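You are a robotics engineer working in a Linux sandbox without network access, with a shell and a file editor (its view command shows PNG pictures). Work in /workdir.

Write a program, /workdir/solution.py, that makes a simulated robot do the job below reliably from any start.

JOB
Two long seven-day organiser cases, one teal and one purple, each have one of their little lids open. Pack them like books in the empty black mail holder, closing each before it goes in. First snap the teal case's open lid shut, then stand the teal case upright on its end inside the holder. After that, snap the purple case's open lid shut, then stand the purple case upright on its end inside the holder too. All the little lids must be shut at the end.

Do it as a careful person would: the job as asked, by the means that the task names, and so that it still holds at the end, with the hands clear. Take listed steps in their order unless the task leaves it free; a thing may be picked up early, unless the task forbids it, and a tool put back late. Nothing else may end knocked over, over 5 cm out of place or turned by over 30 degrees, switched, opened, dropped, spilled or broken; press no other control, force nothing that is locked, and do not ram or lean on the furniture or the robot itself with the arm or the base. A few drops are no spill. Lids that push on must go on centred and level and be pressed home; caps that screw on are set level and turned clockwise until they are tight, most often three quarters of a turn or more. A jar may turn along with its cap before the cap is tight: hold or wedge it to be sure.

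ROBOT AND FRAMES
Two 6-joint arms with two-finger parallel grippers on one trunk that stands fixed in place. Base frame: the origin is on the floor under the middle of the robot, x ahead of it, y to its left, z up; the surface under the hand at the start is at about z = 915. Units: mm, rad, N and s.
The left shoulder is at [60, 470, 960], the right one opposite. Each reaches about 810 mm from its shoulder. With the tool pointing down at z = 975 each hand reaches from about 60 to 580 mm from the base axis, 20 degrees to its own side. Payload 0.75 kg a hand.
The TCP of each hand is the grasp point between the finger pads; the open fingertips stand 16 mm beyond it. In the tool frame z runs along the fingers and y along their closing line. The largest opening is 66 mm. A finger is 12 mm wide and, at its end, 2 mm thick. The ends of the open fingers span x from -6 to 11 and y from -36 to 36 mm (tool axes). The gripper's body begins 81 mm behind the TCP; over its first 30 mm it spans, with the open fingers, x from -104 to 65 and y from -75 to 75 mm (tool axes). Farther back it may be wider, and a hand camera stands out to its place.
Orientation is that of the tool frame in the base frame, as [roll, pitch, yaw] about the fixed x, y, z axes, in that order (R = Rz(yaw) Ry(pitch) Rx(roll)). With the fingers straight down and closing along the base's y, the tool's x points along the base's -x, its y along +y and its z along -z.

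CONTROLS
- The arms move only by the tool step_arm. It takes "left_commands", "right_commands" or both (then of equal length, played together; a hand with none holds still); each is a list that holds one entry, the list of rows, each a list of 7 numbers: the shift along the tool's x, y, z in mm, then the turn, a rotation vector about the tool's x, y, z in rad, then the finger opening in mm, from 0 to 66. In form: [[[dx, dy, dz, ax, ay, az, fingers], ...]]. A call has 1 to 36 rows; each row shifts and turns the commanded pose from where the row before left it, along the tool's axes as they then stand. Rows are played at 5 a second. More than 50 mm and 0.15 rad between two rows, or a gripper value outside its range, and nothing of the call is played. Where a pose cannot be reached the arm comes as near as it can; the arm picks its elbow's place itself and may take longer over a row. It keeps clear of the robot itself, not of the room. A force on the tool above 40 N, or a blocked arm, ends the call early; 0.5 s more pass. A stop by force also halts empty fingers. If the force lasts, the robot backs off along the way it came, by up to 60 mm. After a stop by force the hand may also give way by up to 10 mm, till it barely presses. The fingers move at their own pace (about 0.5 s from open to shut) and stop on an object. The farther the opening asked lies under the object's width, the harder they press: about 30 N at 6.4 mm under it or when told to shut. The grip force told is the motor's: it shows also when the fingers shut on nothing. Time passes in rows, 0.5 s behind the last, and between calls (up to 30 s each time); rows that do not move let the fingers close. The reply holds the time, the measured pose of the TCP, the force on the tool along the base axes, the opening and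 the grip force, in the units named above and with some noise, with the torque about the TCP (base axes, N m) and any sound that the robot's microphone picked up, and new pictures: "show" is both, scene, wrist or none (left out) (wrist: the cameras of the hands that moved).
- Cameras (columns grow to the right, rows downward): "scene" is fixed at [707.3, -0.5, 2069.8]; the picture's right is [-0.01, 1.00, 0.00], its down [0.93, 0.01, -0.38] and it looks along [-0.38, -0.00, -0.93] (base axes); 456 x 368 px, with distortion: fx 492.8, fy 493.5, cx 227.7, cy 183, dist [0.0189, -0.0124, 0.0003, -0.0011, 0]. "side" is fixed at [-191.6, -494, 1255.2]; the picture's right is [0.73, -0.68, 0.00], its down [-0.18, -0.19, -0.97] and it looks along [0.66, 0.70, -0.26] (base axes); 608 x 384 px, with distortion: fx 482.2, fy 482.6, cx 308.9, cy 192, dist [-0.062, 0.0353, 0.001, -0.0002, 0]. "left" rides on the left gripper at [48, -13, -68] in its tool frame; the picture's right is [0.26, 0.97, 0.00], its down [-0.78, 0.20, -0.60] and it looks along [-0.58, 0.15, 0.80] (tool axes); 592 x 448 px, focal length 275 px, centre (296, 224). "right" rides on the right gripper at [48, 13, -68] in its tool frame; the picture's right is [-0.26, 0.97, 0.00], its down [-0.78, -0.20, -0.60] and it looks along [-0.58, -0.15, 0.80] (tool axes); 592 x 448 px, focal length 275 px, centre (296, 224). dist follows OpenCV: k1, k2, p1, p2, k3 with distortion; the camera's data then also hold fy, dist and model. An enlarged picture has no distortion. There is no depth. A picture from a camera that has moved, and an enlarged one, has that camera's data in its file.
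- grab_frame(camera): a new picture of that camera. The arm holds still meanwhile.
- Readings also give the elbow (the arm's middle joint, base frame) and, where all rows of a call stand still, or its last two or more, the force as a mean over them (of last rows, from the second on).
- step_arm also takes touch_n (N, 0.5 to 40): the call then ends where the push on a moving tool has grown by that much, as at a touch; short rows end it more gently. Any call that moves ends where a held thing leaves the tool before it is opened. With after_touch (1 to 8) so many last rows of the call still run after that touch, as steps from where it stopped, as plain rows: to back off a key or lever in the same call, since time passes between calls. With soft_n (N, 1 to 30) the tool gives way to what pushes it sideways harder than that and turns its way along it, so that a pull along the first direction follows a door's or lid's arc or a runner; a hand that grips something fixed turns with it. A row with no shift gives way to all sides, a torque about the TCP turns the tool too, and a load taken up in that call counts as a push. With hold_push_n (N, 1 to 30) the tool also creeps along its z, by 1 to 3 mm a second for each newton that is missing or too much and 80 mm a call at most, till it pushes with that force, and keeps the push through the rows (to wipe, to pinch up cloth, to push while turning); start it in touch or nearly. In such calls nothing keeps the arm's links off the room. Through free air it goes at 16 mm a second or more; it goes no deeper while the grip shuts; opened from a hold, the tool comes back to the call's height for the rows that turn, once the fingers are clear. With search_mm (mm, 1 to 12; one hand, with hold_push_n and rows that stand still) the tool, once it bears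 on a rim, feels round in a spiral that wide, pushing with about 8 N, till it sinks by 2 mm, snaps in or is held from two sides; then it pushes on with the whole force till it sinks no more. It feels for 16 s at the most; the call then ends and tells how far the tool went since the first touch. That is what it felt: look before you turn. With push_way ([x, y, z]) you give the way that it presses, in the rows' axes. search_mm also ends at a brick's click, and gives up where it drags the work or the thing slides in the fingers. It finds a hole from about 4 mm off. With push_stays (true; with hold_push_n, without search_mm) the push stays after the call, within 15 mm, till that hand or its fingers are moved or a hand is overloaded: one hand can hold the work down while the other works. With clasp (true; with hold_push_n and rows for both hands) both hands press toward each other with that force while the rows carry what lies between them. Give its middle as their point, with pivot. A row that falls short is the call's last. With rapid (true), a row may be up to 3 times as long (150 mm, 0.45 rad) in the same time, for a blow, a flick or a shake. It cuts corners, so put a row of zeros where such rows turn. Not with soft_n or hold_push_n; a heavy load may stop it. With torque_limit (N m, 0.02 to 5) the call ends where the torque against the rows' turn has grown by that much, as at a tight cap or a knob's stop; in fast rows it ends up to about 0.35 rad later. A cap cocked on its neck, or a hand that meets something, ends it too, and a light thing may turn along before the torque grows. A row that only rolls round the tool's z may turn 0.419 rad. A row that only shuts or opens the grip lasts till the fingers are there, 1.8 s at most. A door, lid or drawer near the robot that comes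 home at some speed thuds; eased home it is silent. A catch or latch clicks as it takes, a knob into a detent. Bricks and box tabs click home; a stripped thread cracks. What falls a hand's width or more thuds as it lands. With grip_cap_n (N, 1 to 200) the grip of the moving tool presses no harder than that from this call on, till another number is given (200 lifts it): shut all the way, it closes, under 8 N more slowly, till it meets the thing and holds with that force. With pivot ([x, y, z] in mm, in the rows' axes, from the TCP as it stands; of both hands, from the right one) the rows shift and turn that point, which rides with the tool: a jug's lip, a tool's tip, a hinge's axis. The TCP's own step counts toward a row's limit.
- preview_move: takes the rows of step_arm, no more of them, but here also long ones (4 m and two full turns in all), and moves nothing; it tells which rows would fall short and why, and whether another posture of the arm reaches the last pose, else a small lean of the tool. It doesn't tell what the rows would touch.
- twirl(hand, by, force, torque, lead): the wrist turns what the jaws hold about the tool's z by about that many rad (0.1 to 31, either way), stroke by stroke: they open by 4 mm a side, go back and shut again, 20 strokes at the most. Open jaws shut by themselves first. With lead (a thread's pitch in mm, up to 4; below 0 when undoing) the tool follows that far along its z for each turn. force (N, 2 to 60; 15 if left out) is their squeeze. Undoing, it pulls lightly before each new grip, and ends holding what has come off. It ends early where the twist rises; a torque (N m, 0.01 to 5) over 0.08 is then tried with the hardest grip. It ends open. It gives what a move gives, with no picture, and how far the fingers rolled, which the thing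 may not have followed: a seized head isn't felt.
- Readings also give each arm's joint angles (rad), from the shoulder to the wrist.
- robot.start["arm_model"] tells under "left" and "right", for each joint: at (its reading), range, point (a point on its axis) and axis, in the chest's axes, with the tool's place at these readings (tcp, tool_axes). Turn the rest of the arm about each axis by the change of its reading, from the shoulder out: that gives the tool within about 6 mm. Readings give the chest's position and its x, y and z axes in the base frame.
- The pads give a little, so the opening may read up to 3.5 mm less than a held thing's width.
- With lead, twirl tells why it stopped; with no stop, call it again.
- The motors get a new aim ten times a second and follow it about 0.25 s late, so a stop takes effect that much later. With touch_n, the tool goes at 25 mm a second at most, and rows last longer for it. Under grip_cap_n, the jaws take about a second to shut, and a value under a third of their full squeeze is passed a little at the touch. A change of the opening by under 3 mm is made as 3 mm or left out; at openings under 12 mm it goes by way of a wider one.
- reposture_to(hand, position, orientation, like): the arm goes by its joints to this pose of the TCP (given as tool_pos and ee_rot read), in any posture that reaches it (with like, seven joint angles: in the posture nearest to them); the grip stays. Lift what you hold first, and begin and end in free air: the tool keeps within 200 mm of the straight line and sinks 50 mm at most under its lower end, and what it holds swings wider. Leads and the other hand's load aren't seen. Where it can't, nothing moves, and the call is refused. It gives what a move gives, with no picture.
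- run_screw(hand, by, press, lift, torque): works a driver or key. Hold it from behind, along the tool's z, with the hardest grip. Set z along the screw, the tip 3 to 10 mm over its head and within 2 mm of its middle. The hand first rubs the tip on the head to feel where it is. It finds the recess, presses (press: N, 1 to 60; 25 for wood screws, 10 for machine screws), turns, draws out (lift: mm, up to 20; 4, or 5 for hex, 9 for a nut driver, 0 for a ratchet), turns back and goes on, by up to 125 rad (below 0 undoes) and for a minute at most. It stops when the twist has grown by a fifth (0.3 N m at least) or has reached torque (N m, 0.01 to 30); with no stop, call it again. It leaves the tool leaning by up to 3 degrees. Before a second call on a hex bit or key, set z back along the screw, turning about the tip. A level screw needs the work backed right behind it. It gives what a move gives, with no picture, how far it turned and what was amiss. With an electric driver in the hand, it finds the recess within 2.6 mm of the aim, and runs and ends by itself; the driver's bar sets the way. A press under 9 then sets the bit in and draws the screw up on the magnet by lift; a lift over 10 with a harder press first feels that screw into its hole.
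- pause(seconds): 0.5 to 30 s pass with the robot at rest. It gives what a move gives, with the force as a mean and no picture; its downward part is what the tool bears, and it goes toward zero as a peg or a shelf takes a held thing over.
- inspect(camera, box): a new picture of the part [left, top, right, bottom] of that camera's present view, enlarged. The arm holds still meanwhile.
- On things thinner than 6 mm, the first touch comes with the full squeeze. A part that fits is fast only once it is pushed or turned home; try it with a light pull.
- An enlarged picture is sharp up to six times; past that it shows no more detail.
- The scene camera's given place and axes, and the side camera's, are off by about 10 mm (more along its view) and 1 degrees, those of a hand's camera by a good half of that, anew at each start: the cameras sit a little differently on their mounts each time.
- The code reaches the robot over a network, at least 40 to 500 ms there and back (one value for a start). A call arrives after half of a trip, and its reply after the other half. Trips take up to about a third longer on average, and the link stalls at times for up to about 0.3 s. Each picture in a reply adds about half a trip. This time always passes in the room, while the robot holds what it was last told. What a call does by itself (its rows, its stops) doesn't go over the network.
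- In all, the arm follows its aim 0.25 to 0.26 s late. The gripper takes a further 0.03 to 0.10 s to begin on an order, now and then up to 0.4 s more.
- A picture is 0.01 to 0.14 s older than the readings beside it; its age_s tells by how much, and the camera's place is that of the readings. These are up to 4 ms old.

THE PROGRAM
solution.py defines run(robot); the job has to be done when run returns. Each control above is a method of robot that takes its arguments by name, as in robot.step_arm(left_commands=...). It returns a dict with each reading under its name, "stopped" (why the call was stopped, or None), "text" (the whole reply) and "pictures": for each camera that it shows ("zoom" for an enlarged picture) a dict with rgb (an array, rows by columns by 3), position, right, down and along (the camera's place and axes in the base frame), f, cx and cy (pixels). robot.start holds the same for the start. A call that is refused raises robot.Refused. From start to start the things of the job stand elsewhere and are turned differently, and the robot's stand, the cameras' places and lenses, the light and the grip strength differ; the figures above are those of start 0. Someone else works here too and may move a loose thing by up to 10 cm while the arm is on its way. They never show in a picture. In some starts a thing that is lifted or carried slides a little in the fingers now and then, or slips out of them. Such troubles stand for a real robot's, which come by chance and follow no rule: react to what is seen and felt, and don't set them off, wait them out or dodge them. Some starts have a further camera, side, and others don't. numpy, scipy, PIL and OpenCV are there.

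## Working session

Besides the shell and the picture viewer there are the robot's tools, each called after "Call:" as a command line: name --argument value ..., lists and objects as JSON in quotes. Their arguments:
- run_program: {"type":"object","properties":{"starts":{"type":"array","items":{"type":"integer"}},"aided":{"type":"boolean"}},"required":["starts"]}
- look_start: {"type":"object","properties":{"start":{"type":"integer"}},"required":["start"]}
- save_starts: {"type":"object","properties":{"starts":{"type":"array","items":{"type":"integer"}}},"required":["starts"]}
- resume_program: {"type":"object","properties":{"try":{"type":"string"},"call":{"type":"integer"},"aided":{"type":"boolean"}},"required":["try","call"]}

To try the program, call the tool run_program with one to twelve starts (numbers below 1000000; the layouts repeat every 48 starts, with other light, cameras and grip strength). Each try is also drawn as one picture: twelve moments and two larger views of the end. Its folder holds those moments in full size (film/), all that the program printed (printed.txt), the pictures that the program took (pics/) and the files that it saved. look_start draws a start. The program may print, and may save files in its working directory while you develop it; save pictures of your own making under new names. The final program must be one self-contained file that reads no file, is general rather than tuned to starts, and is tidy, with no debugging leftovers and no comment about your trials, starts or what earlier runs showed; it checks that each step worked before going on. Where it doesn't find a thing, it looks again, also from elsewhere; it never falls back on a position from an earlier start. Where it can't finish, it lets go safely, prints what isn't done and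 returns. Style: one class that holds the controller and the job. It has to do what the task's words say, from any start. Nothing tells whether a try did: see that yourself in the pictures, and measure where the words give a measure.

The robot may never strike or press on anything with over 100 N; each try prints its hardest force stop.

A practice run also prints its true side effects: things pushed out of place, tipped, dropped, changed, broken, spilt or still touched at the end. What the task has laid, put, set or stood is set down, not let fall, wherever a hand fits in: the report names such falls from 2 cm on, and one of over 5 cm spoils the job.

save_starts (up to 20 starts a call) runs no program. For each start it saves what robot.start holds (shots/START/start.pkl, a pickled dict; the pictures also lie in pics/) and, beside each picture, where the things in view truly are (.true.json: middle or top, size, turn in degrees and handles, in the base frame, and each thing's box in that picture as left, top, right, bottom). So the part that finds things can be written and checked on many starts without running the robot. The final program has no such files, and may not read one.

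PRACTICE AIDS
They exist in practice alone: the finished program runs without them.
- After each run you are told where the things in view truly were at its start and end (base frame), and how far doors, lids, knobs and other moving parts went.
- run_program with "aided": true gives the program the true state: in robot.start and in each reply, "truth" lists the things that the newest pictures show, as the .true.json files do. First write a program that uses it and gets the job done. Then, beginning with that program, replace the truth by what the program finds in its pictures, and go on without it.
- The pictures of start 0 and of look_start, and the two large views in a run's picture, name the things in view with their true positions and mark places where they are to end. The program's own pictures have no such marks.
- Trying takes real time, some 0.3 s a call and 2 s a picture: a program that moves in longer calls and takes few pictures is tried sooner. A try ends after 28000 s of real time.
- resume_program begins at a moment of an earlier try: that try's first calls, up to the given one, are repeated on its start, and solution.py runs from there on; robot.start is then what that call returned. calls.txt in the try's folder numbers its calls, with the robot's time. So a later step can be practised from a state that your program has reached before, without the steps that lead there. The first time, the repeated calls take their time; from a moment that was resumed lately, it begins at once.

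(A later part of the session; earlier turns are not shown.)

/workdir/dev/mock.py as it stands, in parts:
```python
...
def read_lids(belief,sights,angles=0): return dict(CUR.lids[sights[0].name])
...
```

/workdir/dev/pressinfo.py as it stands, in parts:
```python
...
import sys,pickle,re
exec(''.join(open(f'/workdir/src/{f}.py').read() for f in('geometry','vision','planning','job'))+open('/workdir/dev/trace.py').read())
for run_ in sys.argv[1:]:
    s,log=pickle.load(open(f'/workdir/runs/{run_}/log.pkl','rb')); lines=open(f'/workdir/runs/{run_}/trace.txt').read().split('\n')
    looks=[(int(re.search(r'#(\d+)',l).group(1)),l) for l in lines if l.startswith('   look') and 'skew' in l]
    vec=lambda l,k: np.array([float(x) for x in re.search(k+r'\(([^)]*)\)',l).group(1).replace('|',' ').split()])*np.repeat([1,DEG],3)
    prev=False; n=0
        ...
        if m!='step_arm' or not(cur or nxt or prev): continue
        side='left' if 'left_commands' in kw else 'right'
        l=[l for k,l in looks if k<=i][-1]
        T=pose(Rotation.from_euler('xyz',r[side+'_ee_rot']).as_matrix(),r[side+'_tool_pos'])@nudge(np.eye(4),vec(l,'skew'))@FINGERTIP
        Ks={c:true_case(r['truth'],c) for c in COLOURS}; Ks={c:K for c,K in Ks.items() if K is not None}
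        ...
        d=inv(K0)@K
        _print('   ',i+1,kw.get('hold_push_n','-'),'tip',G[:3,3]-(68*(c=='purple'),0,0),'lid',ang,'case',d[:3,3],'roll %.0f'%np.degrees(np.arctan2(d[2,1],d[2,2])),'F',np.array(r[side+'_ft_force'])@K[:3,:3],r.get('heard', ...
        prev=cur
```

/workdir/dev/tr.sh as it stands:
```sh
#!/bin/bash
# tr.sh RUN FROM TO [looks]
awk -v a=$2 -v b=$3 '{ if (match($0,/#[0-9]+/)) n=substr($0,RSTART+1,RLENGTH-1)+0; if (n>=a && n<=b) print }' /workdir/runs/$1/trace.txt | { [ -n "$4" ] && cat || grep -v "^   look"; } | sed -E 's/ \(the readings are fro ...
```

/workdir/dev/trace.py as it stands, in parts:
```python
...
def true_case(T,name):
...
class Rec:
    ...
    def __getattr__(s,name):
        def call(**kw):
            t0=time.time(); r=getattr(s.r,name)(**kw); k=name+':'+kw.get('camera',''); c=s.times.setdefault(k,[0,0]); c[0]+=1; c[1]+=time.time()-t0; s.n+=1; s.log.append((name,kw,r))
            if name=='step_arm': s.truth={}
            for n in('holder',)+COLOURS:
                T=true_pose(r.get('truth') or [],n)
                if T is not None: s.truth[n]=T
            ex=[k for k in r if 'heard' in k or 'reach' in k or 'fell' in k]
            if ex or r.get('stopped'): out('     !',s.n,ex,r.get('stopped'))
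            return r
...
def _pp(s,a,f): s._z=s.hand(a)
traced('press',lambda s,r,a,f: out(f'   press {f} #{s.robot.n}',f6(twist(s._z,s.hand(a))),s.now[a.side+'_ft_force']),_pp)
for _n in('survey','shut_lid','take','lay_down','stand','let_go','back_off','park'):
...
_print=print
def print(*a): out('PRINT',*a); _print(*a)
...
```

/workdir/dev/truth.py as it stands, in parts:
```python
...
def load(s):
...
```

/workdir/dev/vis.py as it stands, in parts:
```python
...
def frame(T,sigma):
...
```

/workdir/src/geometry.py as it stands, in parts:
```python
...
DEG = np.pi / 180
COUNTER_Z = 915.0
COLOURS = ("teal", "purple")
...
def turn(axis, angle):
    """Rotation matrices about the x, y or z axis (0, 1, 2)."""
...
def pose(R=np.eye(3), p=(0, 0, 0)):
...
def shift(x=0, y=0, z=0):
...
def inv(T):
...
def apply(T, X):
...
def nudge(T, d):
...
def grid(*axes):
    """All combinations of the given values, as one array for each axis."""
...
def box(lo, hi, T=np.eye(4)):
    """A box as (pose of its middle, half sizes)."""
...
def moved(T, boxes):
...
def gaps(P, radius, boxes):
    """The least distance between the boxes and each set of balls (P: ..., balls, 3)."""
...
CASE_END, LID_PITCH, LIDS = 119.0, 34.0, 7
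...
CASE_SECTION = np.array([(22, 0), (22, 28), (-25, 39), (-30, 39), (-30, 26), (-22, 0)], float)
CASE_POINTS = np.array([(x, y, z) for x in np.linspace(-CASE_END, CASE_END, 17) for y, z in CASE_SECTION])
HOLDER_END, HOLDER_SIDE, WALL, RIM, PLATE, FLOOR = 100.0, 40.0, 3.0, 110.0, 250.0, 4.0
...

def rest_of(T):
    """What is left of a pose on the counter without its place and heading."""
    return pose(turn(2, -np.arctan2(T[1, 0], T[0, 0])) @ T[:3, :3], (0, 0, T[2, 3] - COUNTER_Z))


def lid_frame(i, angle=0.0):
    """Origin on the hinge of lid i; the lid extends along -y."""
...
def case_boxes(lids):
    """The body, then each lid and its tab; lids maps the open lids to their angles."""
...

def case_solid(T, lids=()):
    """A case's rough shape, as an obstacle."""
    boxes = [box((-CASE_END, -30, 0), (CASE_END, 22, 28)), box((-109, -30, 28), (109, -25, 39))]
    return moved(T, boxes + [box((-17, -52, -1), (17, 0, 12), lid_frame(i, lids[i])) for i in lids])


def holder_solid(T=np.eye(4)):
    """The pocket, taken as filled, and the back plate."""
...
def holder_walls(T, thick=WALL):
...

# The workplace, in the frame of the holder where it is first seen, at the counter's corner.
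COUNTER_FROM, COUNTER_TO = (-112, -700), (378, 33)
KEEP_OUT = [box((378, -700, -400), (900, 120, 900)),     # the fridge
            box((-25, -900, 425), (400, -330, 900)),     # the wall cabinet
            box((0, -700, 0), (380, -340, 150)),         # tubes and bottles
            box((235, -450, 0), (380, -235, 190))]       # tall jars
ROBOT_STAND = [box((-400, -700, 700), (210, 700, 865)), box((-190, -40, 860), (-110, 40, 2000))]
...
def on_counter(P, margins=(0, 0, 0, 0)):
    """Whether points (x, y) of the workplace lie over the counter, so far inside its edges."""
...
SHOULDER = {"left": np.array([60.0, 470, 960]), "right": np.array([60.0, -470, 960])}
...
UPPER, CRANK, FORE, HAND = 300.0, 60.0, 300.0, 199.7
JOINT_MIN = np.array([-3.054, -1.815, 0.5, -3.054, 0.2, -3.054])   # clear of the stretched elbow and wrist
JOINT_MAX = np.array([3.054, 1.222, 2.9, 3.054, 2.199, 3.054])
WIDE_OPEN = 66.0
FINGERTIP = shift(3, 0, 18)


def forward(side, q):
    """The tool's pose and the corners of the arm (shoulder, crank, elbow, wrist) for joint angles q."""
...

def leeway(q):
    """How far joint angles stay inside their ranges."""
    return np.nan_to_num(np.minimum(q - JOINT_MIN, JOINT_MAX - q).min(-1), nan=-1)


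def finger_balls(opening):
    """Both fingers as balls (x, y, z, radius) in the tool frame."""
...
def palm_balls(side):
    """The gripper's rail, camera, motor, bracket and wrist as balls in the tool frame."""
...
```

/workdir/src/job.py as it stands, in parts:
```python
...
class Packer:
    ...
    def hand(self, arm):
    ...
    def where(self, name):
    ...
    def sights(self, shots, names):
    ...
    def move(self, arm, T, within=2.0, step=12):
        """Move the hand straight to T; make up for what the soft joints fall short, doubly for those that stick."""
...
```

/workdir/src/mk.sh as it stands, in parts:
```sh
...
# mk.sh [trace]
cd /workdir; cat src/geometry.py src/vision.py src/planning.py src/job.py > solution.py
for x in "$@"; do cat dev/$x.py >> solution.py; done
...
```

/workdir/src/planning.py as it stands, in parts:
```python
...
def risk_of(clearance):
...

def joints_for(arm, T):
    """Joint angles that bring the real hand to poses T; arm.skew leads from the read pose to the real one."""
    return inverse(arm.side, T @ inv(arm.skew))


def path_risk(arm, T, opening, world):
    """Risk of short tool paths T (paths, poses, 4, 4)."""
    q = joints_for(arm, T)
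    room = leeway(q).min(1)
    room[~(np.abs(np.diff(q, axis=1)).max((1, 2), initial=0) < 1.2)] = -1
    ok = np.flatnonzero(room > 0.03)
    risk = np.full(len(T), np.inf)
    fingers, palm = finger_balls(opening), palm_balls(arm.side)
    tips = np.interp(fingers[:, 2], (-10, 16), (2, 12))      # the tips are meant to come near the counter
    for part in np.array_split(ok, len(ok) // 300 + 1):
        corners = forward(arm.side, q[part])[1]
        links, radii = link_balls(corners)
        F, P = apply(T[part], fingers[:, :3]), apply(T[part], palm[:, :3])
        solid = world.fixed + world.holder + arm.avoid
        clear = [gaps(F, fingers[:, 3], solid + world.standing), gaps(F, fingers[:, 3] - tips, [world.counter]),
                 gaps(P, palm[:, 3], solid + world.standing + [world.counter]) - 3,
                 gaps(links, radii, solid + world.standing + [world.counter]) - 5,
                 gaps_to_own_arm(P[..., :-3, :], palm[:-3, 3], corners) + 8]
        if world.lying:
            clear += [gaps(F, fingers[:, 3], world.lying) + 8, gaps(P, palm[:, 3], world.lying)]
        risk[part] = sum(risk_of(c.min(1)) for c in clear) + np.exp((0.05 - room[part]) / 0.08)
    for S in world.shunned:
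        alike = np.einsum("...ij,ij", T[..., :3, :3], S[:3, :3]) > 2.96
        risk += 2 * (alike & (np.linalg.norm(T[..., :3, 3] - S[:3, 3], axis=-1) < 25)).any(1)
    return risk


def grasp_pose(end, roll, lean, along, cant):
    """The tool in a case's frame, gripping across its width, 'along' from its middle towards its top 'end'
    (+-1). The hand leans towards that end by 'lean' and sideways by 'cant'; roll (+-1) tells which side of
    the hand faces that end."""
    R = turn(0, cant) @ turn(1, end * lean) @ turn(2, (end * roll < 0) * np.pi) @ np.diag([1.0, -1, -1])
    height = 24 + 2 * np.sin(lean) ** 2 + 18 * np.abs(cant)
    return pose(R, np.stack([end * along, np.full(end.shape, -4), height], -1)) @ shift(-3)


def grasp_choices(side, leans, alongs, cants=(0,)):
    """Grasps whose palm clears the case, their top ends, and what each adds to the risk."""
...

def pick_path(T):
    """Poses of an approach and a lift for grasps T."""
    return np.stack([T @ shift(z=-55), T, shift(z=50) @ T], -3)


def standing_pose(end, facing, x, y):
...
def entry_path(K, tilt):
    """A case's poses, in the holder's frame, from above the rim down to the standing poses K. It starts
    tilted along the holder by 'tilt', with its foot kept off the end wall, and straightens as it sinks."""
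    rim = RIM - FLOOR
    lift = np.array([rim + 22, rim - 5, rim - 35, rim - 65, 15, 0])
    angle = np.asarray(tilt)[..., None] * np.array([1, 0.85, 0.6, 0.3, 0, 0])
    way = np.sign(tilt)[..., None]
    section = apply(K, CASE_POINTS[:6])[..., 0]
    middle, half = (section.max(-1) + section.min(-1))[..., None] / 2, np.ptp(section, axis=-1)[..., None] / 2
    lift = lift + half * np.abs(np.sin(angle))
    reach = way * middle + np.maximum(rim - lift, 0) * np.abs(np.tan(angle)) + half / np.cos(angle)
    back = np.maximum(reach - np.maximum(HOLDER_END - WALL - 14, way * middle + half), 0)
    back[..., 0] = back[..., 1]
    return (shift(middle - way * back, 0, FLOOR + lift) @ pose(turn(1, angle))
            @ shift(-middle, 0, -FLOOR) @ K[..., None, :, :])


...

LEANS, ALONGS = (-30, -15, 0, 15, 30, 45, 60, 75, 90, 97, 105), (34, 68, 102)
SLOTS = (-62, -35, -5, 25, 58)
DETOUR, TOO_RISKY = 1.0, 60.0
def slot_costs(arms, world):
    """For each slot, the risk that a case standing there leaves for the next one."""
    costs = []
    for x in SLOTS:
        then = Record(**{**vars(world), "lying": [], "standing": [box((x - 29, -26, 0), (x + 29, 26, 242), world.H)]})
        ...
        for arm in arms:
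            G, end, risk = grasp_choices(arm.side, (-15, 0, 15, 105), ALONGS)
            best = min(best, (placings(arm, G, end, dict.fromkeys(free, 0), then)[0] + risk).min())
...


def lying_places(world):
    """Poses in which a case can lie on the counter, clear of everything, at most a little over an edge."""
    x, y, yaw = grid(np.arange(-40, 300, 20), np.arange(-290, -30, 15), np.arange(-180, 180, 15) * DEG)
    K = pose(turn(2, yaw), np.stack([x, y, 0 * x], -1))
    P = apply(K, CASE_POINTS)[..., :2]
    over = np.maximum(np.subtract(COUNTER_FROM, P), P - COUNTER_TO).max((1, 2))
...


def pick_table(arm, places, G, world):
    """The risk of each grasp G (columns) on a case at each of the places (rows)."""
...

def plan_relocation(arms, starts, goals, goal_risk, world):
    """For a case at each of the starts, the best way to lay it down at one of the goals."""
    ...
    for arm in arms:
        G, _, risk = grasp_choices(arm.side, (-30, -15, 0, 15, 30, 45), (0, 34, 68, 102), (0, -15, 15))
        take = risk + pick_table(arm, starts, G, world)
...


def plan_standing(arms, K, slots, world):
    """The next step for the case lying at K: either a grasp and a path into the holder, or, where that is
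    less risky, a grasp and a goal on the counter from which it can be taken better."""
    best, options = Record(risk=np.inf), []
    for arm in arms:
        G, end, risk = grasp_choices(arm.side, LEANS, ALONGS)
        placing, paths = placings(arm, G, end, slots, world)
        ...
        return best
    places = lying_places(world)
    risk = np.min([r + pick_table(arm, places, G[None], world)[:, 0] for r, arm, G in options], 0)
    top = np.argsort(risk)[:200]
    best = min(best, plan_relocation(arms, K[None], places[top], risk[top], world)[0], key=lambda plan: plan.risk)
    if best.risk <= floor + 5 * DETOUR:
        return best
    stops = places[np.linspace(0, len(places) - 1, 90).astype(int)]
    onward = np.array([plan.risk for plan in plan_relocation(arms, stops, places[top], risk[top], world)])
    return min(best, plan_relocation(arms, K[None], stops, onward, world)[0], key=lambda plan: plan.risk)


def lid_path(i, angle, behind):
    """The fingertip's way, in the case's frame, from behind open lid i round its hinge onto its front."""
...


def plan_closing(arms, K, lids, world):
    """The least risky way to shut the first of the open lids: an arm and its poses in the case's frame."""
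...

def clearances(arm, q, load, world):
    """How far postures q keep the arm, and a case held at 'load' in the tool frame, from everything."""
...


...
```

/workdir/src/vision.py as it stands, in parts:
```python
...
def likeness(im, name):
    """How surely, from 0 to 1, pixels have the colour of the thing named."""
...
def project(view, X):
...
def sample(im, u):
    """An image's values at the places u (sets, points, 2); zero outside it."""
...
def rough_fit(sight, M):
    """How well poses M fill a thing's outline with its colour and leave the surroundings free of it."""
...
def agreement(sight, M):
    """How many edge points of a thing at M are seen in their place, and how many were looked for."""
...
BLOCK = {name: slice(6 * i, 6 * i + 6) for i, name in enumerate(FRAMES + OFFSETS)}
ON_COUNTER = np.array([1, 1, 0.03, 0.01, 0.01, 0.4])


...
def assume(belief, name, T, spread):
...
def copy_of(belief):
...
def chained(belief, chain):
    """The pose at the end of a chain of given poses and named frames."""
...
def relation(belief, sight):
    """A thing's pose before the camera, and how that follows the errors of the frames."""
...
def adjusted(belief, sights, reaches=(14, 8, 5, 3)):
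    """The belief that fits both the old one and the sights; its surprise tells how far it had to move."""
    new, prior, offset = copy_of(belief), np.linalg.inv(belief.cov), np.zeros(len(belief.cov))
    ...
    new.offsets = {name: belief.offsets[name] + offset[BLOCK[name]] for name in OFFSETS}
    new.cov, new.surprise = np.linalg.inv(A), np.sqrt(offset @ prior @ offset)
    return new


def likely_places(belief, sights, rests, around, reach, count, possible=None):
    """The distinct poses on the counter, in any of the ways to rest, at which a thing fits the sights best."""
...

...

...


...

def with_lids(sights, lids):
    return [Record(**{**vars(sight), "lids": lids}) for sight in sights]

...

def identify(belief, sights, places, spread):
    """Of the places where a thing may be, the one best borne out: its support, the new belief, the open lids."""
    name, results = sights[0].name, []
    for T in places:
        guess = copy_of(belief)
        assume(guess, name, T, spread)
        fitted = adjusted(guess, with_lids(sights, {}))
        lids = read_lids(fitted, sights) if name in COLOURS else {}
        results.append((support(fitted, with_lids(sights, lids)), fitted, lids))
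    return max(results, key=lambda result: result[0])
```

```bash
cd /workdir; export OMP_NUM_THREADS=1; W=230 dev/tr.sh 012_start75 43 72 1 | cut -c1-230; cat > dev/graspinfo.py <<'E'
# graspinfo.py RUN a b colour: believed hand in the true case frame (as it lay at call a)
import sys,pickle,re
exec(''.join(open(f'/workdir/src/{f}.py').read() for f in('geometry','vision','planning','job'))+open('/workdir/dev/trace.py').read())
run_,a,b,c=sys.argv[1],int(sys.argv[2]),int(sys.argv[3]),sys.argv[4]
s,log=pickle.load(open(f'/workdir/runs/{run_}/log.pkl','rb')); lines=open(f'/workdir/runs/{run_}/trace.txt').read().split('\n')
looks=[(int(re.search(r'#(\d+)',l).group(1)),l) for l in lines if l.startswith('   look') and 'skew' in l]
vec=lambda l,k: np.array([float(x) for x in re.search(k+r'\(([^)]*)\)',l).group(1).replace('|',' ').split()])*np.repeat([1,DEG],3)
K0=None
for i in range(a-1,b):
    m,kw,r=log[i]
    if m!='step_arm': continue
    side='left' if 'left_commands' in kw else 'right'; l=[l for k,l in looks if k<=i][-1]
    T=pose(Rotation.from_euler('xyz',r[side+'_ee_rot']).as_matrix(),r[side+'_tool_pos'])@nudge(np.eye(4),vec(l,'skew'))
    K=true_case(r['truth'],c); K0=K if K0 is None else K0
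    G=inv(nudge(K0,vec(l,' e'+c[0])))@T; w=r[side+'_width']; d=inv(K0)@K
    _print(i+1,'tcp',G[:3,3],'tips',apply(G,[(3,-w/2,18),(3,w/2,18)]).ravel(),'w',w,'case',d[:3,3],'roll %.0f'%np.degrees(np.arctan2(d[2,1],d[2,2])),'F',np.array(r[side+'_ft_force'])@K0[:3,:3],'STOP' if r['stopped'] else '')
E
python dev/graspinfo.py 012_start75 59 70 teal;python dev/graspinfo.py 012_start99 62 69 teal; python dev/graspinfo.py 012_start99 92 98 teal
```

```text
survey  #43 t=80
  found teal #50 (510 -73 915|-0.1 0.1 172.2) {} 
  found purple #50 (468 -209 915|0.0 -0.0 -147.1) {5: 70} 
  found holder #50 (374 23 915|0.0 0.1 0.4) {} 
take teal #50 t=94
  plan_standing 3s right risk 7.8 from (136,-97,172) grasp [-36.9  -3.8  29.6] z[-0.3 -0.2 -0.9] x[ 1.  -0.1 -0.2] goal (-20,-155,-165)
   look #59 s2.4 t:96/116,194/268,155/175 p:36/36,189/223,22/31 h:97/160,191/212,0/0 skew(1 13 -4|-1.4 -1.0 0.4) et(0 3 -0|-0.6 0.0 0.3) ep(1 2 -0|-0.5 -0.4 0.6) eh(-1 3 0|0.0 0.2 0.5)
   look #61 s0.4 t:172/204 p:12/14 h:0/0 skew(1 13 -4|-1.2 -0.9 0.3) et(0 3 -0|-0.6 0.0 0.3) ep(1 2 -0|-0.5 -0.4 0.5) eh(-1 3 0|0.0 0.2 0.5)
PRINT setback: the fingers have missed the teal case
back_off  #69 t=136
survey  #72 t=144
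PRINT setback: the teal case is not to be seen
60 tcp [-26.8   3.2  63.5] tips [-28.5  30.1  37.4 -28.6 -33.1  54.5] w 65.5 case [0. 0. 0.] roll -0 F [20.2 21.8 -7.9] 
62 tcp [-28.9   3.7  62.3] tips [-30.7  30.6  36.2 -30.7 -32.7  53.3] w 65.5 case [0. 0. 0.] roll -0 F [-0.  -1.9  4.9] 
63 tcp [-29.3   4.9  57.8] tips [-31.   32.   31.9 -31.  -31.4  48.6] w 65.5 case [0. 0. 0.] roll -0 F [ 9.1 11.1 -0.6] 
64 tcp [-28.2   4.3  56.6] tips [-29.7  31.3  30.7 -30.  -32.   47.5] w 65.5 case [0. 0. 0.] roll -0 F [15.8 16.6 -4.3] 
65 tcp [-30.2   3.1  58.8] tips [-31.9  30.   32.7 -32.  -33.2  49.7] w 65.5 case [0. 0. 0.] roll -0 F [ 8.9  9.6 -2.3] 
66 tcp [-34.4  -7.8  38.9] tips [-36.5  18.8  12.5 -36.1 -44.3  30.3] w 65.5 case [-2.2  6.9 15. ] roll 42 F [10.3  8.   1.4] 
67 tcp [-38.5  -2.6  30.5] tips [-40.2  24.2   4.6 -40.4 -38.8  21.4] w 65.2 case [-3.5  6.3 20.6] roll 73 F [2.6 0.2 7.9] 
68 tcp [-38.5  -2.7  30.4] tips [-40.2  24.3   4.5 -40.3 -39.   21.3] w 65.5 case [-3.5  6.3 20.6] roll 73 F [-11.9 -14.3  12.8] 
69 tcp [-38.6  -2.3  28.7] tips [-40.4   6.6   7.6 -40.5 -20.5  14.7] w 28.1 case [-2.4 13.9 20.9] roll 73 F [-8.  -8.   9.4] 
70 tcp [-37.6  -4.9  30.6] tips [-39.6  22.    4.5 -39.4 -41.2  21.6] w 65.5 case [-2.5 13.9 20.8] roll 73 F [-1.8 -2.2  1.3] 
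62 tcp [-20.3   3.5  57.5] tips [-26.8  31.   32.5 -26.8 -32.7  49.5] w 65.9 case [0. 0. 0.] roll 0 F [-12.5 -13.3   2.9] 
63 tcp [-33.6  -3.6  44.3] tips [-40.3  23.5  19.  -40.2 -39.9  36.9] w 65.9 case [0. 0. 0.] roll -0 F [15.2 15.3 -0. ] 
64 tcp [-35.1  -3.5  35.7] tips [-41.5  23.7  10.4 -41.7 -39.8  28.1] w 65.9 case [0. 0. 0.] roll -0 F [10.7  8.6  5.1] 
65 tcp [-35.5  -4.5  35.4] tips [-42.3  22.7  10.2 -41.8 -40.8  27.8] w 65.9 case [0. 0. 0.] roll -0 F [13.8 12.   6.9] 
66 tcp [-36.   -4.6  35.3] tips [-42.7  22.6  10.1 -42.4 -41.   27.7] w 65.9 case [0. 0. 0.] roll -0 F [14.  12.5  7.6] 
67 tcp [-36.   -4.6  35.2] tips [-42.8  22.5  10.1 -42.4 -40.9  27.5] w 65.7 case [0. 0. 0.] roll -0 F [ 1.4 -2.3 15.8] 
68 tcp [-36.3  -4.6  35.3] tips [-43.1  22.5  10.2 -42.7 -40.7  27.5] w 65.5 case [0. 0. 0.] roll -0 F [-0.9 -4.  20.6] 
69 tcp [-36.7  -4.1  35.3] tips [-43.5  18.4  11.5 -43.2 -35.7  26.2] w 56.1 case [-1.  -1.5  0.9] roll -2 F [ 9.1 10.6 -2.5] STOP
92 tcp [-49.3   3.3  55.1] tips [-61.  -32.2  49.9 -60.9  31.6  33.1] w 65.9 case [0. 0. 0.] roll 0 F [18.8 19.6 -4.5] 
93 tcp [-63.8  -2.8  30.9] tips [-75.5 -38.3  25.8 -75.3  25.4   8.8] w 65.9 case [-0.2 -2.1 -0. ] roll -0 F [19.1 17.2  2.2] 
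94 tcp [-65.8  -5.2  30.9] tips [-77.3 -40.8  26.  -77.7  22.8   8.7] w 65.9 case [-0.4 -3.3 -0. ] roll 0 F [14.2 11.9  4.9] 
95 tcp [-66.2  -5.4  31. ] tips [-77.7 -41.   26.3 -78.1  22.6   8.7] w 65.9 case [-0.4 -3.7 -0. ] roll -0 F [12.  10.7  5.9] 
96 tcp [-66.2  -5.1  30.9] tips [-77.8 -40.4  26.1 -78.   22.8   8.8] w 65.5 case [-0.4 -3.7 -0. ] roll -0 F [10.6 10.1  6.5] 
97 tcp [-66.6  -4.5  30. ] tips [-78.3 -35.2  24.  -78.4  18.9   9.2] w 56.1 case [ 0.1 -6.2  0.4] roll -1 F [ -9.3 -12.9  14.6] 
98 tcp [-65.8  -7.   31. ] tips [-77.2 -42.1  26.3 -78.   20.4   9. ] w 64.9 case [ 0.  -5.6 -0.1] roll 0 F [-2.4 -5.9  8.8] 
```

```bash
cd /workdir; export OMP_NUM_THREADS=1 OPENBLAS_NUM_THREADS=1; cat > dev/p5.py <<'E'
# least pick risk on the teal case at its start, without and with cant; closing risk
import sys,pickle
exec(''.join(open(f'/workdir/src/{f}.py').read() for f in('geometry','vision','planning','job')))
Ls=pickle.load(open('/workdir/dev/layouts.pkl','rb'))
arms=[Record(side=s,skew=np.eye(4),avoid=[],opening=66) for s in SHOULDER]
def world(O,lying,standing=()):
    H=O['holder']; return Record(H=H,room=H,holder=holder_solid(H),fixed=moved(H,KEEP_OUT)+ROBOT_STAND,counter=box((*COUNTER_FROM,-400),(*COUNTER_TO,0),H),shunned=[],standing=list(standing),lying=lying)
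if __name__=='__main__':
  for k in sorted(Ls):
    O=Ls[k]['O']; t=f"{k:2d} yaw{np.degrees(np.arctan2(O['holder'][1,0],O['holder'][0,0])):3.0f}"
    for c,w in (('teal',world(O,case_solid(O['purple'],{5:70*DEG}))),('purple',world(O,[],[box((-60,-26,0),(60,26,242),O['holder'])]))):
        K=inv(O['holder'])@O[c]; r=[]
        for cants in((0,),(-15,),(15,)):
            best=np.inf
            for arm in arms:
                G,_,risk=grasp_choices(arm.side,(-30,-15,0,15,30,45),(0,34,68,102),cants)
                best=min(best,(risk+pick_table(arm,O[c][None],G,w)[0]).min())
            r.append(min(best,999))
        p=plan_closing(arms,O[c],{3 if c=='teal' else 5:70*DEG},w)
        t+=f" | {c[0]}({K[0,3]:4.0f},{K[1,3]:4.0f},{np.degrees(np.arctan2(K[1,0],K[0,0])):4.0f}) "+' '.join(f'{x:5.1f}' for x in r)+f" lid {p.risk:.1f} {np.degrees(np.arccos(-p.path[0][2,2])):.0f}"
    print(t)
E
timeout 500 python -W ignore dev/p5.py
```

```text
 0 yaw  0 | t(  10,-154, 166)   0.4   1.6   9.1 lid 0.1 15 | p(  25,-250,-180)   0.2   1.5   1.5 lid 0.1 15
 1 yaw 45 | t(  52,-112, 164) 999.0 202.5 999.0 lid 1.7 60 | p( -15,-245,  22)   0.2   1.5   1.5 lid 0.8 52
 2 yaw 45 | t(  88,-179,-179)   5.2  60.8   3.2 lid 2.4 15 | p(  25,-250,-180)   0.3   1.6   1.5 lid 0.4 33
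 3 yaw  2 | t( 145, -94, 173) 515.4   2.0 999.0 lid 0.3 30 | p(  -7,-240,-172)   0.2   1.5   1.5 lid 0.0 0
 4 yaw  0 | t( -23,-139,  24)   0.6   1.6   1.8 lid 0.5 30 | p(  25,-250, 180)   0.2   1.5   1.5 lid 0.1 15
 5 yaw 45 | t(  42,-149,-163)   0.3   1.7   1.6 lid 8.2 0 | p(  69,-257,-171)   0.4   1.8   1.6 lid 2.5 45
 6 yaw  0 | t( 120,-147, -17)   0.3  11.8   1.5 lid 1.4 21 | p(  59,-259, 169)   0.3   1.5   1.5 lid 0.3 30
 7 yaw  0 | t(  39,-154,   8)   0.7   1.7   3.1 lid 1.2 45 | p(  26,-238,  -1)   0.2   1.5   1.5 lid 1.0 45
 8 yaw 45 | t(  16,-109, 177)   0.4   2.1   1.7 lid 1.1 41 | p(  -9,-241, 157)   0.2   1.5   1.5 lid 0.1 15
 9 yaw  0 | t(  80,-132, 163)   1.7   1.8 999.0 lid 0.2 15 | p(   3,-236,  -5)   0.2   1.5   1.5 lid 0.3 33
10 yaw 45 | t(  21,-107, -14)   0.9   1.6  23.6 lid 5.6 0 | p(   1,-229,  -1)   0.3   1.5   1.5 lid 1.4 60
11 yaw 45 | t( 151,-109,  -6)   0.3   1.5   2.6 lid 0.2 15 | p(   3,-250,  -5)   0.3   1.5   1.6 lid 4.4 33
12 yaw 45 | t(  88,-114, -10)   0.7   1.6   4.6 lid 1.3 47 | p(  52,-228,   7)   0.3   1.5   1.6 lid 0.6 41
13 yaw  0 | t(  25,-140,-180)   0.4   1.6   2.0 lid 0.2 15 | p(  88,-242, 162)   0.2   1.5   1.5 lid 0.2 15
14 yaw  0 | t( 100,-128,  15)   0.4   1.8   1.5 lid 0.7 30 | p(  -9,-244, 169)   0.2   1.5   1.5 lid -0.1 0
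15 yaw  0 | t(  33,-118,  -3)   5.5  16.1   1.5 lid 1.8 15 | p(  -5,-242, 164)   0.2   1.5   1.5 lid -0.1 0
16 yaw 45 | t(  -2,-138, 159)   0.6   1.7   2.7 lid 0.2 0 | p(  25,-250,-180)   0.3   1.5   1.5 lid 0.4 33
17 yaw 45 | t( -10,-130, -21)   2.4   9.8   2.8 lid 0.7 0 | p(  -3,-256,   6)   0.3   1.6   1.6 lid 19.8 15
18 yaw  0 | t(   6,-126,   7)   0.4   1.6   1.5 lid 0.6 15 | p(   6,-243, 178)   0.2   1.5   1.5 lid -0.0 0
19 yaw 45 | t(  52,-112,   6)   0.3   1.6   1.7 lid 2.0 0 | p(  10,-236, -19)   0.2   1.5   1.5 lid 3.1 30
20 yaw  0 | t(  17,-124, -11)   0.6  15.9   1.6 lid 1.5 15 | p(  34,-240, 171)   0.2   1.5   1.5 lid 0.0 0
21 yaw  0 | t(  89,-135,  -6)   0.4  14.1   1.7 lid 1.4 30 | p(  -1,-218, 179)   0.2   1.5   1.5 lid -0.1 0
22 yaw  0 | t(  -2,-154,  -7)   0.3   1.6   1.5 lid 0.1 0 | p(  60,-233,   2)   0.3   1.5   1.6 lid 0.3 33
23 yaw 45 | t(  62,-102, -12)   2.0   1.6  43.3 lid 5.8 47 | p( -11,-209,-169)   0.3   1.5   1.5 lid 0.4 33
24 yaw 45 | t( 165,-127, 161)  36.8 490.5   1.5 lid 2.7 30 | p(  -6,-237, 172)   0.3   1.5   1.5 lid 0.1 15
25 yaw  0 | t( 143,-116,  10)   0.7   3.7   1.7 lid 1.5 30 | p(  64,-233, -14)   0.2   1.5   1.5 lid 0.3 33
26 yaw 45 | t(  25,-141,-180)   0.4   1.6   2.0 lid 0.6 0 | p( -16,-250,  14)   0.3   1.4   1.6 lid 3.7 15
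27 yaw  0 | t( 136, -97, 172)  29.2   5.1 999.0 lid 0.3 30 | p(  93,-232,-148)   0.2   2.1   1.5 lid 1.7 21
28 yaw 45 | t(  74,-151, 178)   0.6   2.1   1.6 lid 0.4 0 | p(  25,-250,-180)   0.3   1.6   1.5 lid 0.4 33
29 yaw  0 | t( -11,-179,  -4)   0.5   1.7   1.7 lid 0.1 0 | p(  25,-249,-180)   0.3   1.5   1.5 lid 0.1 15
30 yaw  0 | t(  -9,-148,-174)   0.3   1.6   1.5 lid 0.1 15 | p(  25,-250, 180)   0.2   1.5   1.5 lid 0.1 15
31 yaw  0 | t( 125, -95, 170)   0.4   1.5  50.6 lid 0.2 15 | p( -16,-233, -15)   0.2   1.5   1.4 lid 0.1 21
32 yaw  0 | t(  -5,-185,-179)   2.0   2.9   2.3 lid 0.1 0 | p(  25,-250, 180)   0.2   1.5   1.5 lid 0.1 15
33 yaw 45 | t(  12, -88,  -5)   0.6   1.9  11.2 lid 22.5 15 | p(  18,-259,  18)   0.3   1.6   1.6 lid 6.7 60
34 yaw  0 | t(  -2,-165, 176)   0.3   1.6   1.6 lid 0.3 21 | p(  25,-250,-180)   0.2   1.5   1.5 lid 0.1 15
35 yaw  0 | t( -86,-212,  88)   0.2   1.5   1.5 lid 0.0 0 | p(  81,-238,-165)   0.3   4.2   1.5 lid 1.7 15
36 yaw  0 | t(  -3,-128,-171)   0.3   1.5   1.5 lid 0.1 15 | p(  33,-245,  -7)   0.2   1.5   1.6 lid 0.2 21
37 yaw  0 | t(  29, -88,   2)  19.5 100.1   4.2 lid 10.2 33 | p(  25,-250,-180)   0.2   1.5   1.5 lid 0.1 15
38 yaw  0 | t(  60,-117,   5)   2.3  22.1   1.6 lid 1.5 15 | p(  22,-235, -19)   0.2   1.5   1.5 lid 0.2 21
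39 yaw 45 | t( 114,-134,-157)   0.9   6.8   1.6 lid 2.1 47 | p(  25,-250,-180)   0.3   1.6   1.5 lid 0.2 15
40 yaw 45 | t(  35,-105,  10)   0.4   1.7   1.6 lid 2.7 15 | p(  92,-229, 171)   1.1   1.6   2.0 lid 1.1 52
41 yaw  0 | t(  32,-125,-170)   0.3   1.5   1.6 lid 0.1 15 | p(   7,-255,  -2)   0.3   1.5   1.6 lid 0.3 15
43 yaw  0 | t(  10,-122,-170)   0.3   1.6   1.6 lid 0.3 21 | p(  73,-215, 180)   0.2   1.6   1.5 lid 0.2 15
44 yaw  0 | t(   0,-154,-177)   0.3   1.5   1.6 lid 0.1 0 | p(  55,-259, -12)   0.2   1.5   1.5 lid 0.5 41
45 yaw 45 | t(  21,-165, 179)   0.4   2.2   1.6 lid 0.8 45 | p(  25,-250,-180)   0.3   1.6   1.5 lid 0.4 33
47 yaw  0 | t(  48,-112,-179)   0.6   1.6  45.6 lid 0.1 15 | p(  50,-249, 167)   0.2   1.5   1.5 lid 0.1 15
```

```bash
cd /workdir; cp -r src /tmp/src_v12
python - <<'E'
import sys; sys.path.insert(0,'dev'); from sub import sub
sub('geometry',[
('''def rest_of(T):
''','''def resting_on(a, b):
    """A case's pose when it lies on the counter on corners a and b of its section."""
    y, z = CASE_SECTION[b] - CASE_SECTION[a]
    R = turn(0, -np.arctan2(z, y))
    return pose(R, (0, 0, -(CASE_POINTS @ R[2]).min()))


RESTS = np.array([resting_on(a, (a + 1) % 6) for a in (5, 0, 1, 4)])     # lids, tabs, underside or hinges on top


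def face_up(T):
    """Which of the ways to rest comes nearest to a case's pose."""
    return int((RESTS[:, 2, :3] @ T[2, :3]).argmax())


def height_of(T):
    """How far a case's lowest point is above the counter."""
    return apply(T, CASE_POINTS)[..., 2].min(-1) - COUNTER_Z


def rest_of(T):
'''),
('''def case_solid(T, lids=()):
''','''def tab_boxes(lids):
    """What stands out above a case: its tabs and its open lids."""
    return [box((-17, -52, -1), (17, 0, 12), lid_frame(i, lids[i])) if i in lids else case_boxes({})[2 + 2 * i]
            for i in range(LIDS)]


def case_solid(T, lids=()):
'''),
('''    return moved(T, boxes + [box((-17, -52, -1), (17, 0, 12), lid_frame(i, lids[i])) for i in lids])
''','''    return moved(T, boxes + [tab_boxes(lids)[i] for i in lids])
'''),
('''# The workplace, in''','''def is_inside(K):
    """Whether the foot of a case at K, in the holder's frame, is in the pocket."""
    foot = min(apply(K, [(-CASE_END, 0, 13), (CASE_END, 0, 13)]), key=lambda end: end[2])
    return abs(foot[0]) < HOLDER_END and abs(foot[1]) < HOLDER_SIDE and foot[2] < RIM


def is_packed(K):
    """Whether a case at K, in the holder's frame, stands upright on the pocket's floor."""
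    return is_inside(K) and abs(K[2, 0]) > np.cos(12 * DEG) and K[2, 3] < FLOOR + CASE_END + 20


# The workplace, in'''),
('''JOINT_MIN = np.array([-3.054, -1.815, 0.5, -3.054, 0.2, -3.054])''','''JOINT_MIN = np.array([-3.054, -1.815, 0.45, -3.054, 0.15, -3.054])'''),
('''FINGERTIP = shift(3, 0, 18)
''','''TIP_CORNERS = np.array([(x, y, 18) for x in (-3, 9) for y in (-2.5, 2.5)])     # of the shut fingers
'''),
('''def leeway(q):
''','''def slack(side, q):
    """How far each joint's command has to lead it before it turns; the shoulder's friction grows with its load."""
    shoulder, _, _, wrist = forward(side, q)[1]
    return np.array([1, 5 + 0.02 * np.linalg.norm((wrist - shoulder)[:2]), 5, 1.5, 2.5, 2]) / 1000


def leeway(q):
'''),
])
s=open('src/vision.py').read()
a=s.index('def likely_places'); b=s.index('def with_lids')
s=s[:a]+'''def poses_on_counter(belief, sights, rests, around, reach):
    """Poses on the counter, in any of the ways to rest, at the spots where the sights show a thing's colour."""
    steps = np.arange(-reach, reach + 1, 14)
    x, y = grid(around[0] + steps, around[1] + steps)
    spots, likes = np.c_[x, y, 0 * x + COUNTER_Z], np.zeros(len(x))
    for sight in sights:
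        X = apply(inv(chained(belief, sight.eye)), spots + (0, 0, RIM if sight.name == "holder" else 20))
        like, u = cv2.dilate(likeness(sight.view.im, sight.name), np.ones((9, 9))), project(sight.view, X)[None]
        likes += np.where(sample(sight.depth, u) > X[:, 2], sample(like, u), 0.5)[0] / len(sights)
    spots = spots[np.argsort(-likes)[:np.clip((likes > 0.45).sum(), 20, 900 / np.sqrt(len(rests))).astype(int)]]
    spot, yaw, rest = grid(np.arange(len(spots)), np.arange(0, 360, 10) * DEG, np.arange(len(rests)))
    return pose(turn(2, yaw), spots[spot]) @ np.array(rests)[rest]


def propped_rests():
    """The ways in which a case can lie with one end on something."""
    T = (pose(turn(1, np.array([-28, -17, -8, 8, 17, 28]) * DEG))[:, None] @ RESTS).reshape(-1, 4, 4)
    return shift(z=-COUNTER_Z - height_of(T)) @ T


def poses_in_holder():
    """Poses, in the holder's frame, in which a case may stand or lean in it."""
    x, y, across, along, facing, end = np.random.default_rng(0).uniform(-1, 1, (6, 60000))
    R = turn(1, 55 * DEG * along ** 3) @ turn(0, 18 * DEG * across ** 3) @ turn(2, np.pi * facing)
    K = pose(R @ turn(1, np.sign(end) * np.pi / 2), np.c_[90 * x, 25 * y, 0 * x] + CASE_END * R[:, :, 2]) @ shift(z=-13)
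    K = shift(z=FLOOR - COUNTER_Z - height_of(K)) @ K
    return K[gaps(apply(K, CASE_POINTS), 0, holder_walls(np.eye(4), 60)) > -4]


def poses_in_hand(slip):
    """Poses to which a case may have slid in the fingers from 'slip'."""
    rng = np.random.default_rng(0)
    spread = np.array([20, 2, 20, 8 * DEG, 35 * DEG, 8 * DEG]) * rng.uniform(0.1, 1.3, (8000, 1))
    return nudge(slip, spread * rng.normal(size=spread.shape))


def fit_at(belief, sights, T):
    """The rough fit of a thing to its sights for each of the poses T of its frame."""
    trial = Record(pose={**belief.pose, sights[0].name: T})
    return sum(rough_fit(sight, inv(chained(belief, sight.eye)) @ chained(trial, sight.thing)) for sight in sights)


def best_fits(belief, sights, T, count, free=LEVEL):
    """The distinct poses, near those given and changed only in the 'free' ways, that fit the sights best."""
    draws = np.random.default_rng(0).normal(size=(300, 6)) * free * np.repeat([1, DEG], 3)
    scores, places = fit_at(belief, sights, T), []
    for _ in range(count):
        best = T[scores.argmax()]
        alike = np.einsum("nij,ij->n", T[:, :3, :3], best[:3, :3]) > 2.7
        scores[alike & (np.linalg.norm(T[:, :3, 3] - best[:3, 3], axis=1) < 45)] = -np.inf
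        for scale in (7, 3):
            near = nudge(best, scale * draws)
            best = near[fit_at(belief, sights, near).argmax()]
        places.append(best)
    return np.array(places)[np.argsort(-fit_at(belief, sights, np.array(places)))]


def edge_counts(belief, sights):
    return sum(agreement(sight, relation(belief, sight)[0]) for sight in sights)


def support(belief, sights):
    """The edge points seen in their place, less those that are missing."""
    seen, sought = edge_counts(belief, sights)
    return 2 * seen - sought


def share_seen(belief, sights):
    seen, sought = edge_counts(belief, sights)
    return (seen + 2) / (sought + 4)


'''+s[b:]
a=s.index('def identify')
s=s[:a]+'''def identify(belief, sights, places, spread):
    """Of the places where a thing may be, the one best borne out, with the belief and the open lids there."""
    name, results = sights[0].name, []
    for T in places:
        guess = copy_of(belief)
        assume(guess, name, T, spread)
        fitted = adjusted(guess, with_lids(sights, {}))
        lids = read_lids(fitted, sights) if name in COLOURS else {}
        seen = with_lids(sights, lids)
        results.append(Record(score=support(fitted, seen), share=share_seen(fitted, seen), belief=fitted, lids=lids))
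    return max(results, key=lambda result: result.score)
'''
s=s.replace('''ON_COUNTER = np.array([1, 1, 0.03, 0.01, 0.01, 0.4])
''','''LEVEL = np.array([1, 1, 0.03, 0.01, 0.01, 0.4])      # the doubt about a thing that lies on the counter
ANYHOW = np.array([1, 1, 0.7, 0.7, 0.7, 0.7])       # and about one that may have turned any way
''').replace('ON_COUNTER','LEVEL')
s=s.replace('''"""The belief that fits both the old one and the sights; its surprise tells how far it had to move."""''','''"""The belief that fits both the old one and the sights."""''').replace('''    new.cov, new.surprise = np.linalg.inv(A), np.sqrt(offset @ prior @ offset)
''','''    new.cov = np.linalg.inv(A)
''')
open('src/vision.py','w').write(s)

sub('planning',[
('''        risk[part] = sum(risk_of(c.min(1)) for c in clear) + np.exp((0.05 - room[part]) / 0.08)
''','''        risk[part] = sum(risk_of(c.min(1)) for c in clear)
    risk[ok] += np.exp((0.05 - room[ok]) / 0.08) + np.exp((0.09 - room[ok]) / 0.025)
'''),
('''def pick_path(T):
    """Poses of an approach and a lift for grasps T."""
    return np.stack([T @ shift(z=-55), T, shift(z=50) @ T], -3)
''','''def pick_path(T):
    """Poses of an approach and a lift for grasps T; a case is lifted higher out of the holder."""
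    lift = np.where(T[..., 2, 3] > COUNTER_Z + RIM, RIM + 20, 50)
    return np.stack([T @ shift(z=-55), T, shift(z=lift) @ T], -3)
'''),
('''    lift = np.array([rim + 22, rim - 5, rim - 35, rim - 65, 15, 0])
    angle = np.asarray(tilt)[..., None] * np.array([1, 0.85, 0.6, 0.3, 0, 0])
''','''    lift = np.array([rim + 32, rim + 18, rim - 5, rim - 35, rim - 65, 15, 0])
    angle = np.asarray(tilt)[..., None] * np.array([1, 1, 0.85, 0.6, 0.3, 0, 0])
'''),
('''    back[..., 0] = back[..., 1]
''','''    back[..., :2] = back[..., 2:3]
'''),
('''LEANS, ALONGS = (-30, -15, 0, 15, 30, 45, 60, 75, 90, 97, 105), (34, 68, 102)
''','''STEEP, ALONGS = (-30, -15, 0, 15, 30, 45), (34, 68, 102)
LEANS = STEEP + (60, 75, 90, 97, 105, 112)
'''),
('''grasp_choices(arm.side, (-15, 0, 15, 105), ALONGS)''','''grasp_choices(arm.side, 0, (-15, 0, 15, 105), ALONGS)'''),
('''def lying_places(world):
    """Poses in which a case can lie on the counter, clear of everything, at most a little over an edge."""''',
'''def lying_places(face, world):
    """Poses in which a case can lie on the counter, clear of everything, at most a little over an edge."""'''),
('''    K = pose(turn(2, yaw), np.stack([x, y, 0 * x], -1))
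''','''    K = pose(turn(2, yaw), np.stack([x, y, 0 * x], -1)) @ RESTS[face]
'''),
('''def plan_relocation(arms, starts, goals, goal_risk, world):''','''def plan_relocation(arms, face, starts, goals, goal_risk, world):'''),
('''grasp_choices(arm.side, (-30, -15, 0, 15, 30, 45), (0, 34, 68, 102), (0, -15, 15))''','''grasp_choices(arm.side, face, STEEP, (0, *ALONGS))'''),
('''def plan_standing(arms, K, slots, world):
    """The next step for the case lying at K: either a grasp and a path into the holder, or, where that is
    less risky, a grasp and a goal on the counter from which it can be taken better."""''',
'''def plan_standing(arms, face, K, slots, world):
    """The next step for the case at K: either a grasp from that face and a path into the holder, or, where
    that is less risky, a grasp and a goal on the counter from which it can be taken better."""'''),
('''grasp_choices(arm.side, LEANS, ALONGS)''','''grasp_choices(arm.side, face, LEANS, ALONGS)'''),
('''    places = lying_places(world)
    risk = np.min''','''    places = lying_places(face, world)
    risk = np.min'''),
('''    best = min(best, plan_relocation(arms, K[None], places[top], risk[top], world)[0], key=lambda plan: plan.risk)
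''','''    best = safest([best] + plan_relocation(arms, face, K[None], places[top], risk[top], world))
'''),
('''    onward = np.array([plan.risk for plan in plan_relocation(arms, stops, places[top], risk[top], world)])
    return min(best, plan_relocation(arms, K[None], stops, onward, world)[0], key=lambda plan: plan.risk)
''','''    onward = np.array([plan.risk for plan in plan_relocation(arms, face, stops, places[top], risk[top], world)])
    return safest([best] + plan_relocation(arms, face, K[None], stops, onward, world))
'''),
('''def joints_for(arm, T):''','''def safest(plans):
    return min(plans, key=lambda plan: plan.risk)


def joints_for(arm, T):'''),
])
s=open('src/planning.py').read()
a=s.index('def grasp_pose'); b=s.index('def pick_path')
s=s[:a]+'''# For each face of a case that may be on top: the grasp's place across it, its height, and that of a level hand.
GRIPS = ((-4, 24, 26), (17, 2, 4), (0, -1, -6), (-15, 8, 8))


def grasp_choices(side, face, leans, alongs):
    """Grasps from a face of a case that clear it with the palm, their top ends, and what each adds to the risk.
    A grasp lies 'along' from the middle towards the end (+-1) that is to be on top, and leans towards it."""
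    end, roll, lean, along = grid((1, -1), (0, np.pi), np.array(leans) * DEG, alongs)
    across, steep, level = GRIPS[face]
    spot = np.c_[end * along, 0 * end + across, steep + (level - steep) * np.sin(lean) ** 2]
    G = pose(turn(0, face * np.pi / 2)) @ pose(turn(1, end * lean) @ turn(2, roll) @ DOWN, spot) @ shift(-3)
    palm = palm_balls(side)
    risk = risk_of(gaps(apply(G, palm[:, :3]), palm[:, 3], case_solid(np.eye(4))))
    ok = (risk < 1) & ((along > 0) | (end > 0))
    return G[ok], end[ok], (risk + 0.1 * (along / 100) ** 2 + 0.1 * np.sin(lean) ** 2)[ok]


'''+s[b:]
a=s.index('def lid_path'); b=s.index('def clearances')
s=s[:a]+'''def stroke_poses(paths):
    """Poses of the shut hand, in many attitudes, in which its lowest point follows one of the paths."""
    path, back, along, yaw = grid(np.arange(len(paths)), np.arange(-30, 46, 15) * DEG, np.arange(-45, 46, 15) * DEG,
                                  np.arange(0, 360, 30) * DEG)
    R = turn(0, -back) @ turn(1, along) @ turn(2, yaw) @ DOWN
    corners = TIP_CORNERS @ R.swapaxes(-1, -2)
    weights = np.exp(-corners[..., 2:] / 0.7)
    return pose(R[:, None], np.array(paths)[path] - (weights * corners).sum(1)[:, None] / weights.sum(1)[:, None])


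def finger_risk(G, boxes):
    """Risk that the shut fingers brush the boxes on paths G."""
    fingers = finger_balls(0)
    return risk_of(gaps(apply(G, fingers[:, :3]), fingers[:, 3], boxes).min(1) + 8)


def best_stroke(arms, K, G, cost, world):
    """The least risky of the strokes G on a case at K: an arm and its poses in the case's frame."""
    cost = cost + 3 * (1 + G[:, 0, 2, 2])      # a leaning hand yields sideways as it presses
    plans = []
    for arm in arms:
        risk = cost + path_risk(arm, K @ G, 0, world) + path_risk(arm, K @ G[:, :1], WIDE_OPEN, world)
        plans.append(Record(risk=risk.min(), arm=arm, path=G[risk.argmin()]))
    return safest(plans)


def plan_closing(arms, K, lids, world):
    """A stroke that ends on the front of the first open lid; it starts behind the lid if that stands up."""
    i = min(lids)
    if lids[i] > 15 * DEG:
        paths = [[(y, 112), (y, 62), (15, 60), (0, 56), (-8, 48), (-12, 40), (-15, 35)] for y in (30, 42, 54)]
    else:
        paths = [[(-15, 112), (-15, 62), (-15, 35)]]
    G = stroke_poses([[(LID_PITCH * (i - 3), y, z) for y, z in path] for path in paths])
    forwards, others = -G[:, 0, 1, 2], tab_boxes(lids)[:i] + tab_boxes(lids)[i + 1:]
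    G[:, -1, 1, 3] += 8 * forwards      # a hand that points forwards would tip the case sooner
    cost = (4 * np.maximum(-forwards, 0) + 0.2 * G[:, 0, 1, 0] ** 2 + 0.1 * G[:, 0, 0, 0] * np.sign(i - 3)
            + finger_risk(G[:, :2], case_solid(np.eye(4), lids)) + finger_risk(shift(z=-7) @ G[:, -1:], others))
    return best_stroke(arms, K, G, cost, world)


def awkwardness(arms, K, lids, world):
    """The least risk in shutting the open lids of a case at K and in picking it up."""
    picks = []
    for arm in arms:
        G, _, risk = grasp_choices(arm.side, 0, STEEP, (0, *ALONGS))
        picks.append((risk + pick_table(arm, K[None], G, world)[0]).min())
    return min(picks) + (plan_closing(arms, K, lids, world).risk if lids else 0)


def plan_dragging(arms, K, lids, world):
    """A stroke that draws a case along the counter to a less awkward place; None if that isn't worth it."""
    best, limit = None, min(awkwardness(arms, K, lids, world), TOO_RISKY) - 2 * DETOUR
    solid, P = world.fixed + world.holder + world.lying, apply(K, CASE_POINTS)
    for length, heading in product((30, 55, 85), np.arange(0, 360, 30) * DEG):
        way, toll = length * np.array([np.cos(heading), np.sin(heading), 0]), length / 100
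        if limit < toll + 1:
            break
        clear = gaps(P + np.linspace(0, 1, 6)[:, None, None] * (K[:3, :3] @ way), 0, solid)
        goal = K @ shift(*way)
        if clear.min() < min(clear[0] - 1, 12) or not on_counter((inv(world.room) @ goal)[:2, 3], [70] * 4):
            continue
        risk = toll + awkwardness(arms, goal, lids, world)
        if risk < limit:
            spots = [np.array([LID_PITCH * (i - 3), -6 * np.sin(heading), 28]) for i in range(1, 6) if i not in lids]
            G = stroke_poses([[spot + (0, 0, 84), spot + (0, 0, 34), spot + (0, 0, 7), spot + way,
                               spot + way + (0, 0, 84)] for spot in spots])
            cost = finger_risk(shift(z=-7) @ G[:, 1:3], tab_boxes(lids)) + (G[:, 2, 0, 3] / 150) ** 2
            plan = best_stroke(arms, K, G, cost, world)
            if risk + plan.risk < limit:
                best, limit = Record(**vars(plan), way=K[:3, :3] @ way), risk + plan.risk
    return best


def plan_overlook(arm, lens, spot, world):
    """The least risky pose from which a hand's camera has a good view of a spot."""
    x, y, z, pitch, yaw = grid((-80, 0, 80, 160), (-110, -170, -230), (170, 230, 290), np.array([0, 30, 60]) * DEG,
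                               np.arange(0, 360, 30) * DEG)
    T = world.room @ pose(turn(2, yaw) @ turn(1, -pitch) @ DOWN, np.c_[x, y, z])
    X = apply(inv(T @ lens), spot)
    risk = path_risk(arm, T[:, None], WIDE_OPEN, world) + 4 * np.arccos(X[:, 2] / np.linalg.norm(X, axis=1)) ** 2
    return Record(risk=risk.min(), arm=arm, pose=T[risk.argmin()])


'''+s[b:]
open('src/planning.py','w').write(s)
sub('geometry',[('''WIDE_OPEN = 66.0
''','''WIDE_OPEN = 66.0
DOWN = np.diag([1.0, -1, -1])     # a tool that points down
''')])
E
grep -n "ON_COUNTER\|FINGERTIP\|surprise" src/*.py dev/trace.py dev/mock.py dev/replay.py | cut -c1-120
```

```text
src/job.py:153:        score, belief, lids = identify(self.belief, sights, places, 30 * ON_COUNTER)
src/job.py:167:        score, belief, lids = identify(self.belief, sights, places, 10 * ON_COUNTER)
src/job.py:168:        if score < max(identify(self.belief, sights, [here], 2 * ON_COUNTER)[0], 0) + 40:
src/job.py:183:            loosen(self.belief, name, ON_COUNTER)
src/job.py:397:        assume(self.belief, colour, place, 6 * ON_COUNTER)
dev/trace.py:52:    txt=f"   look #{self.robot.n} s{self.belief.surprise:.1f}"
```

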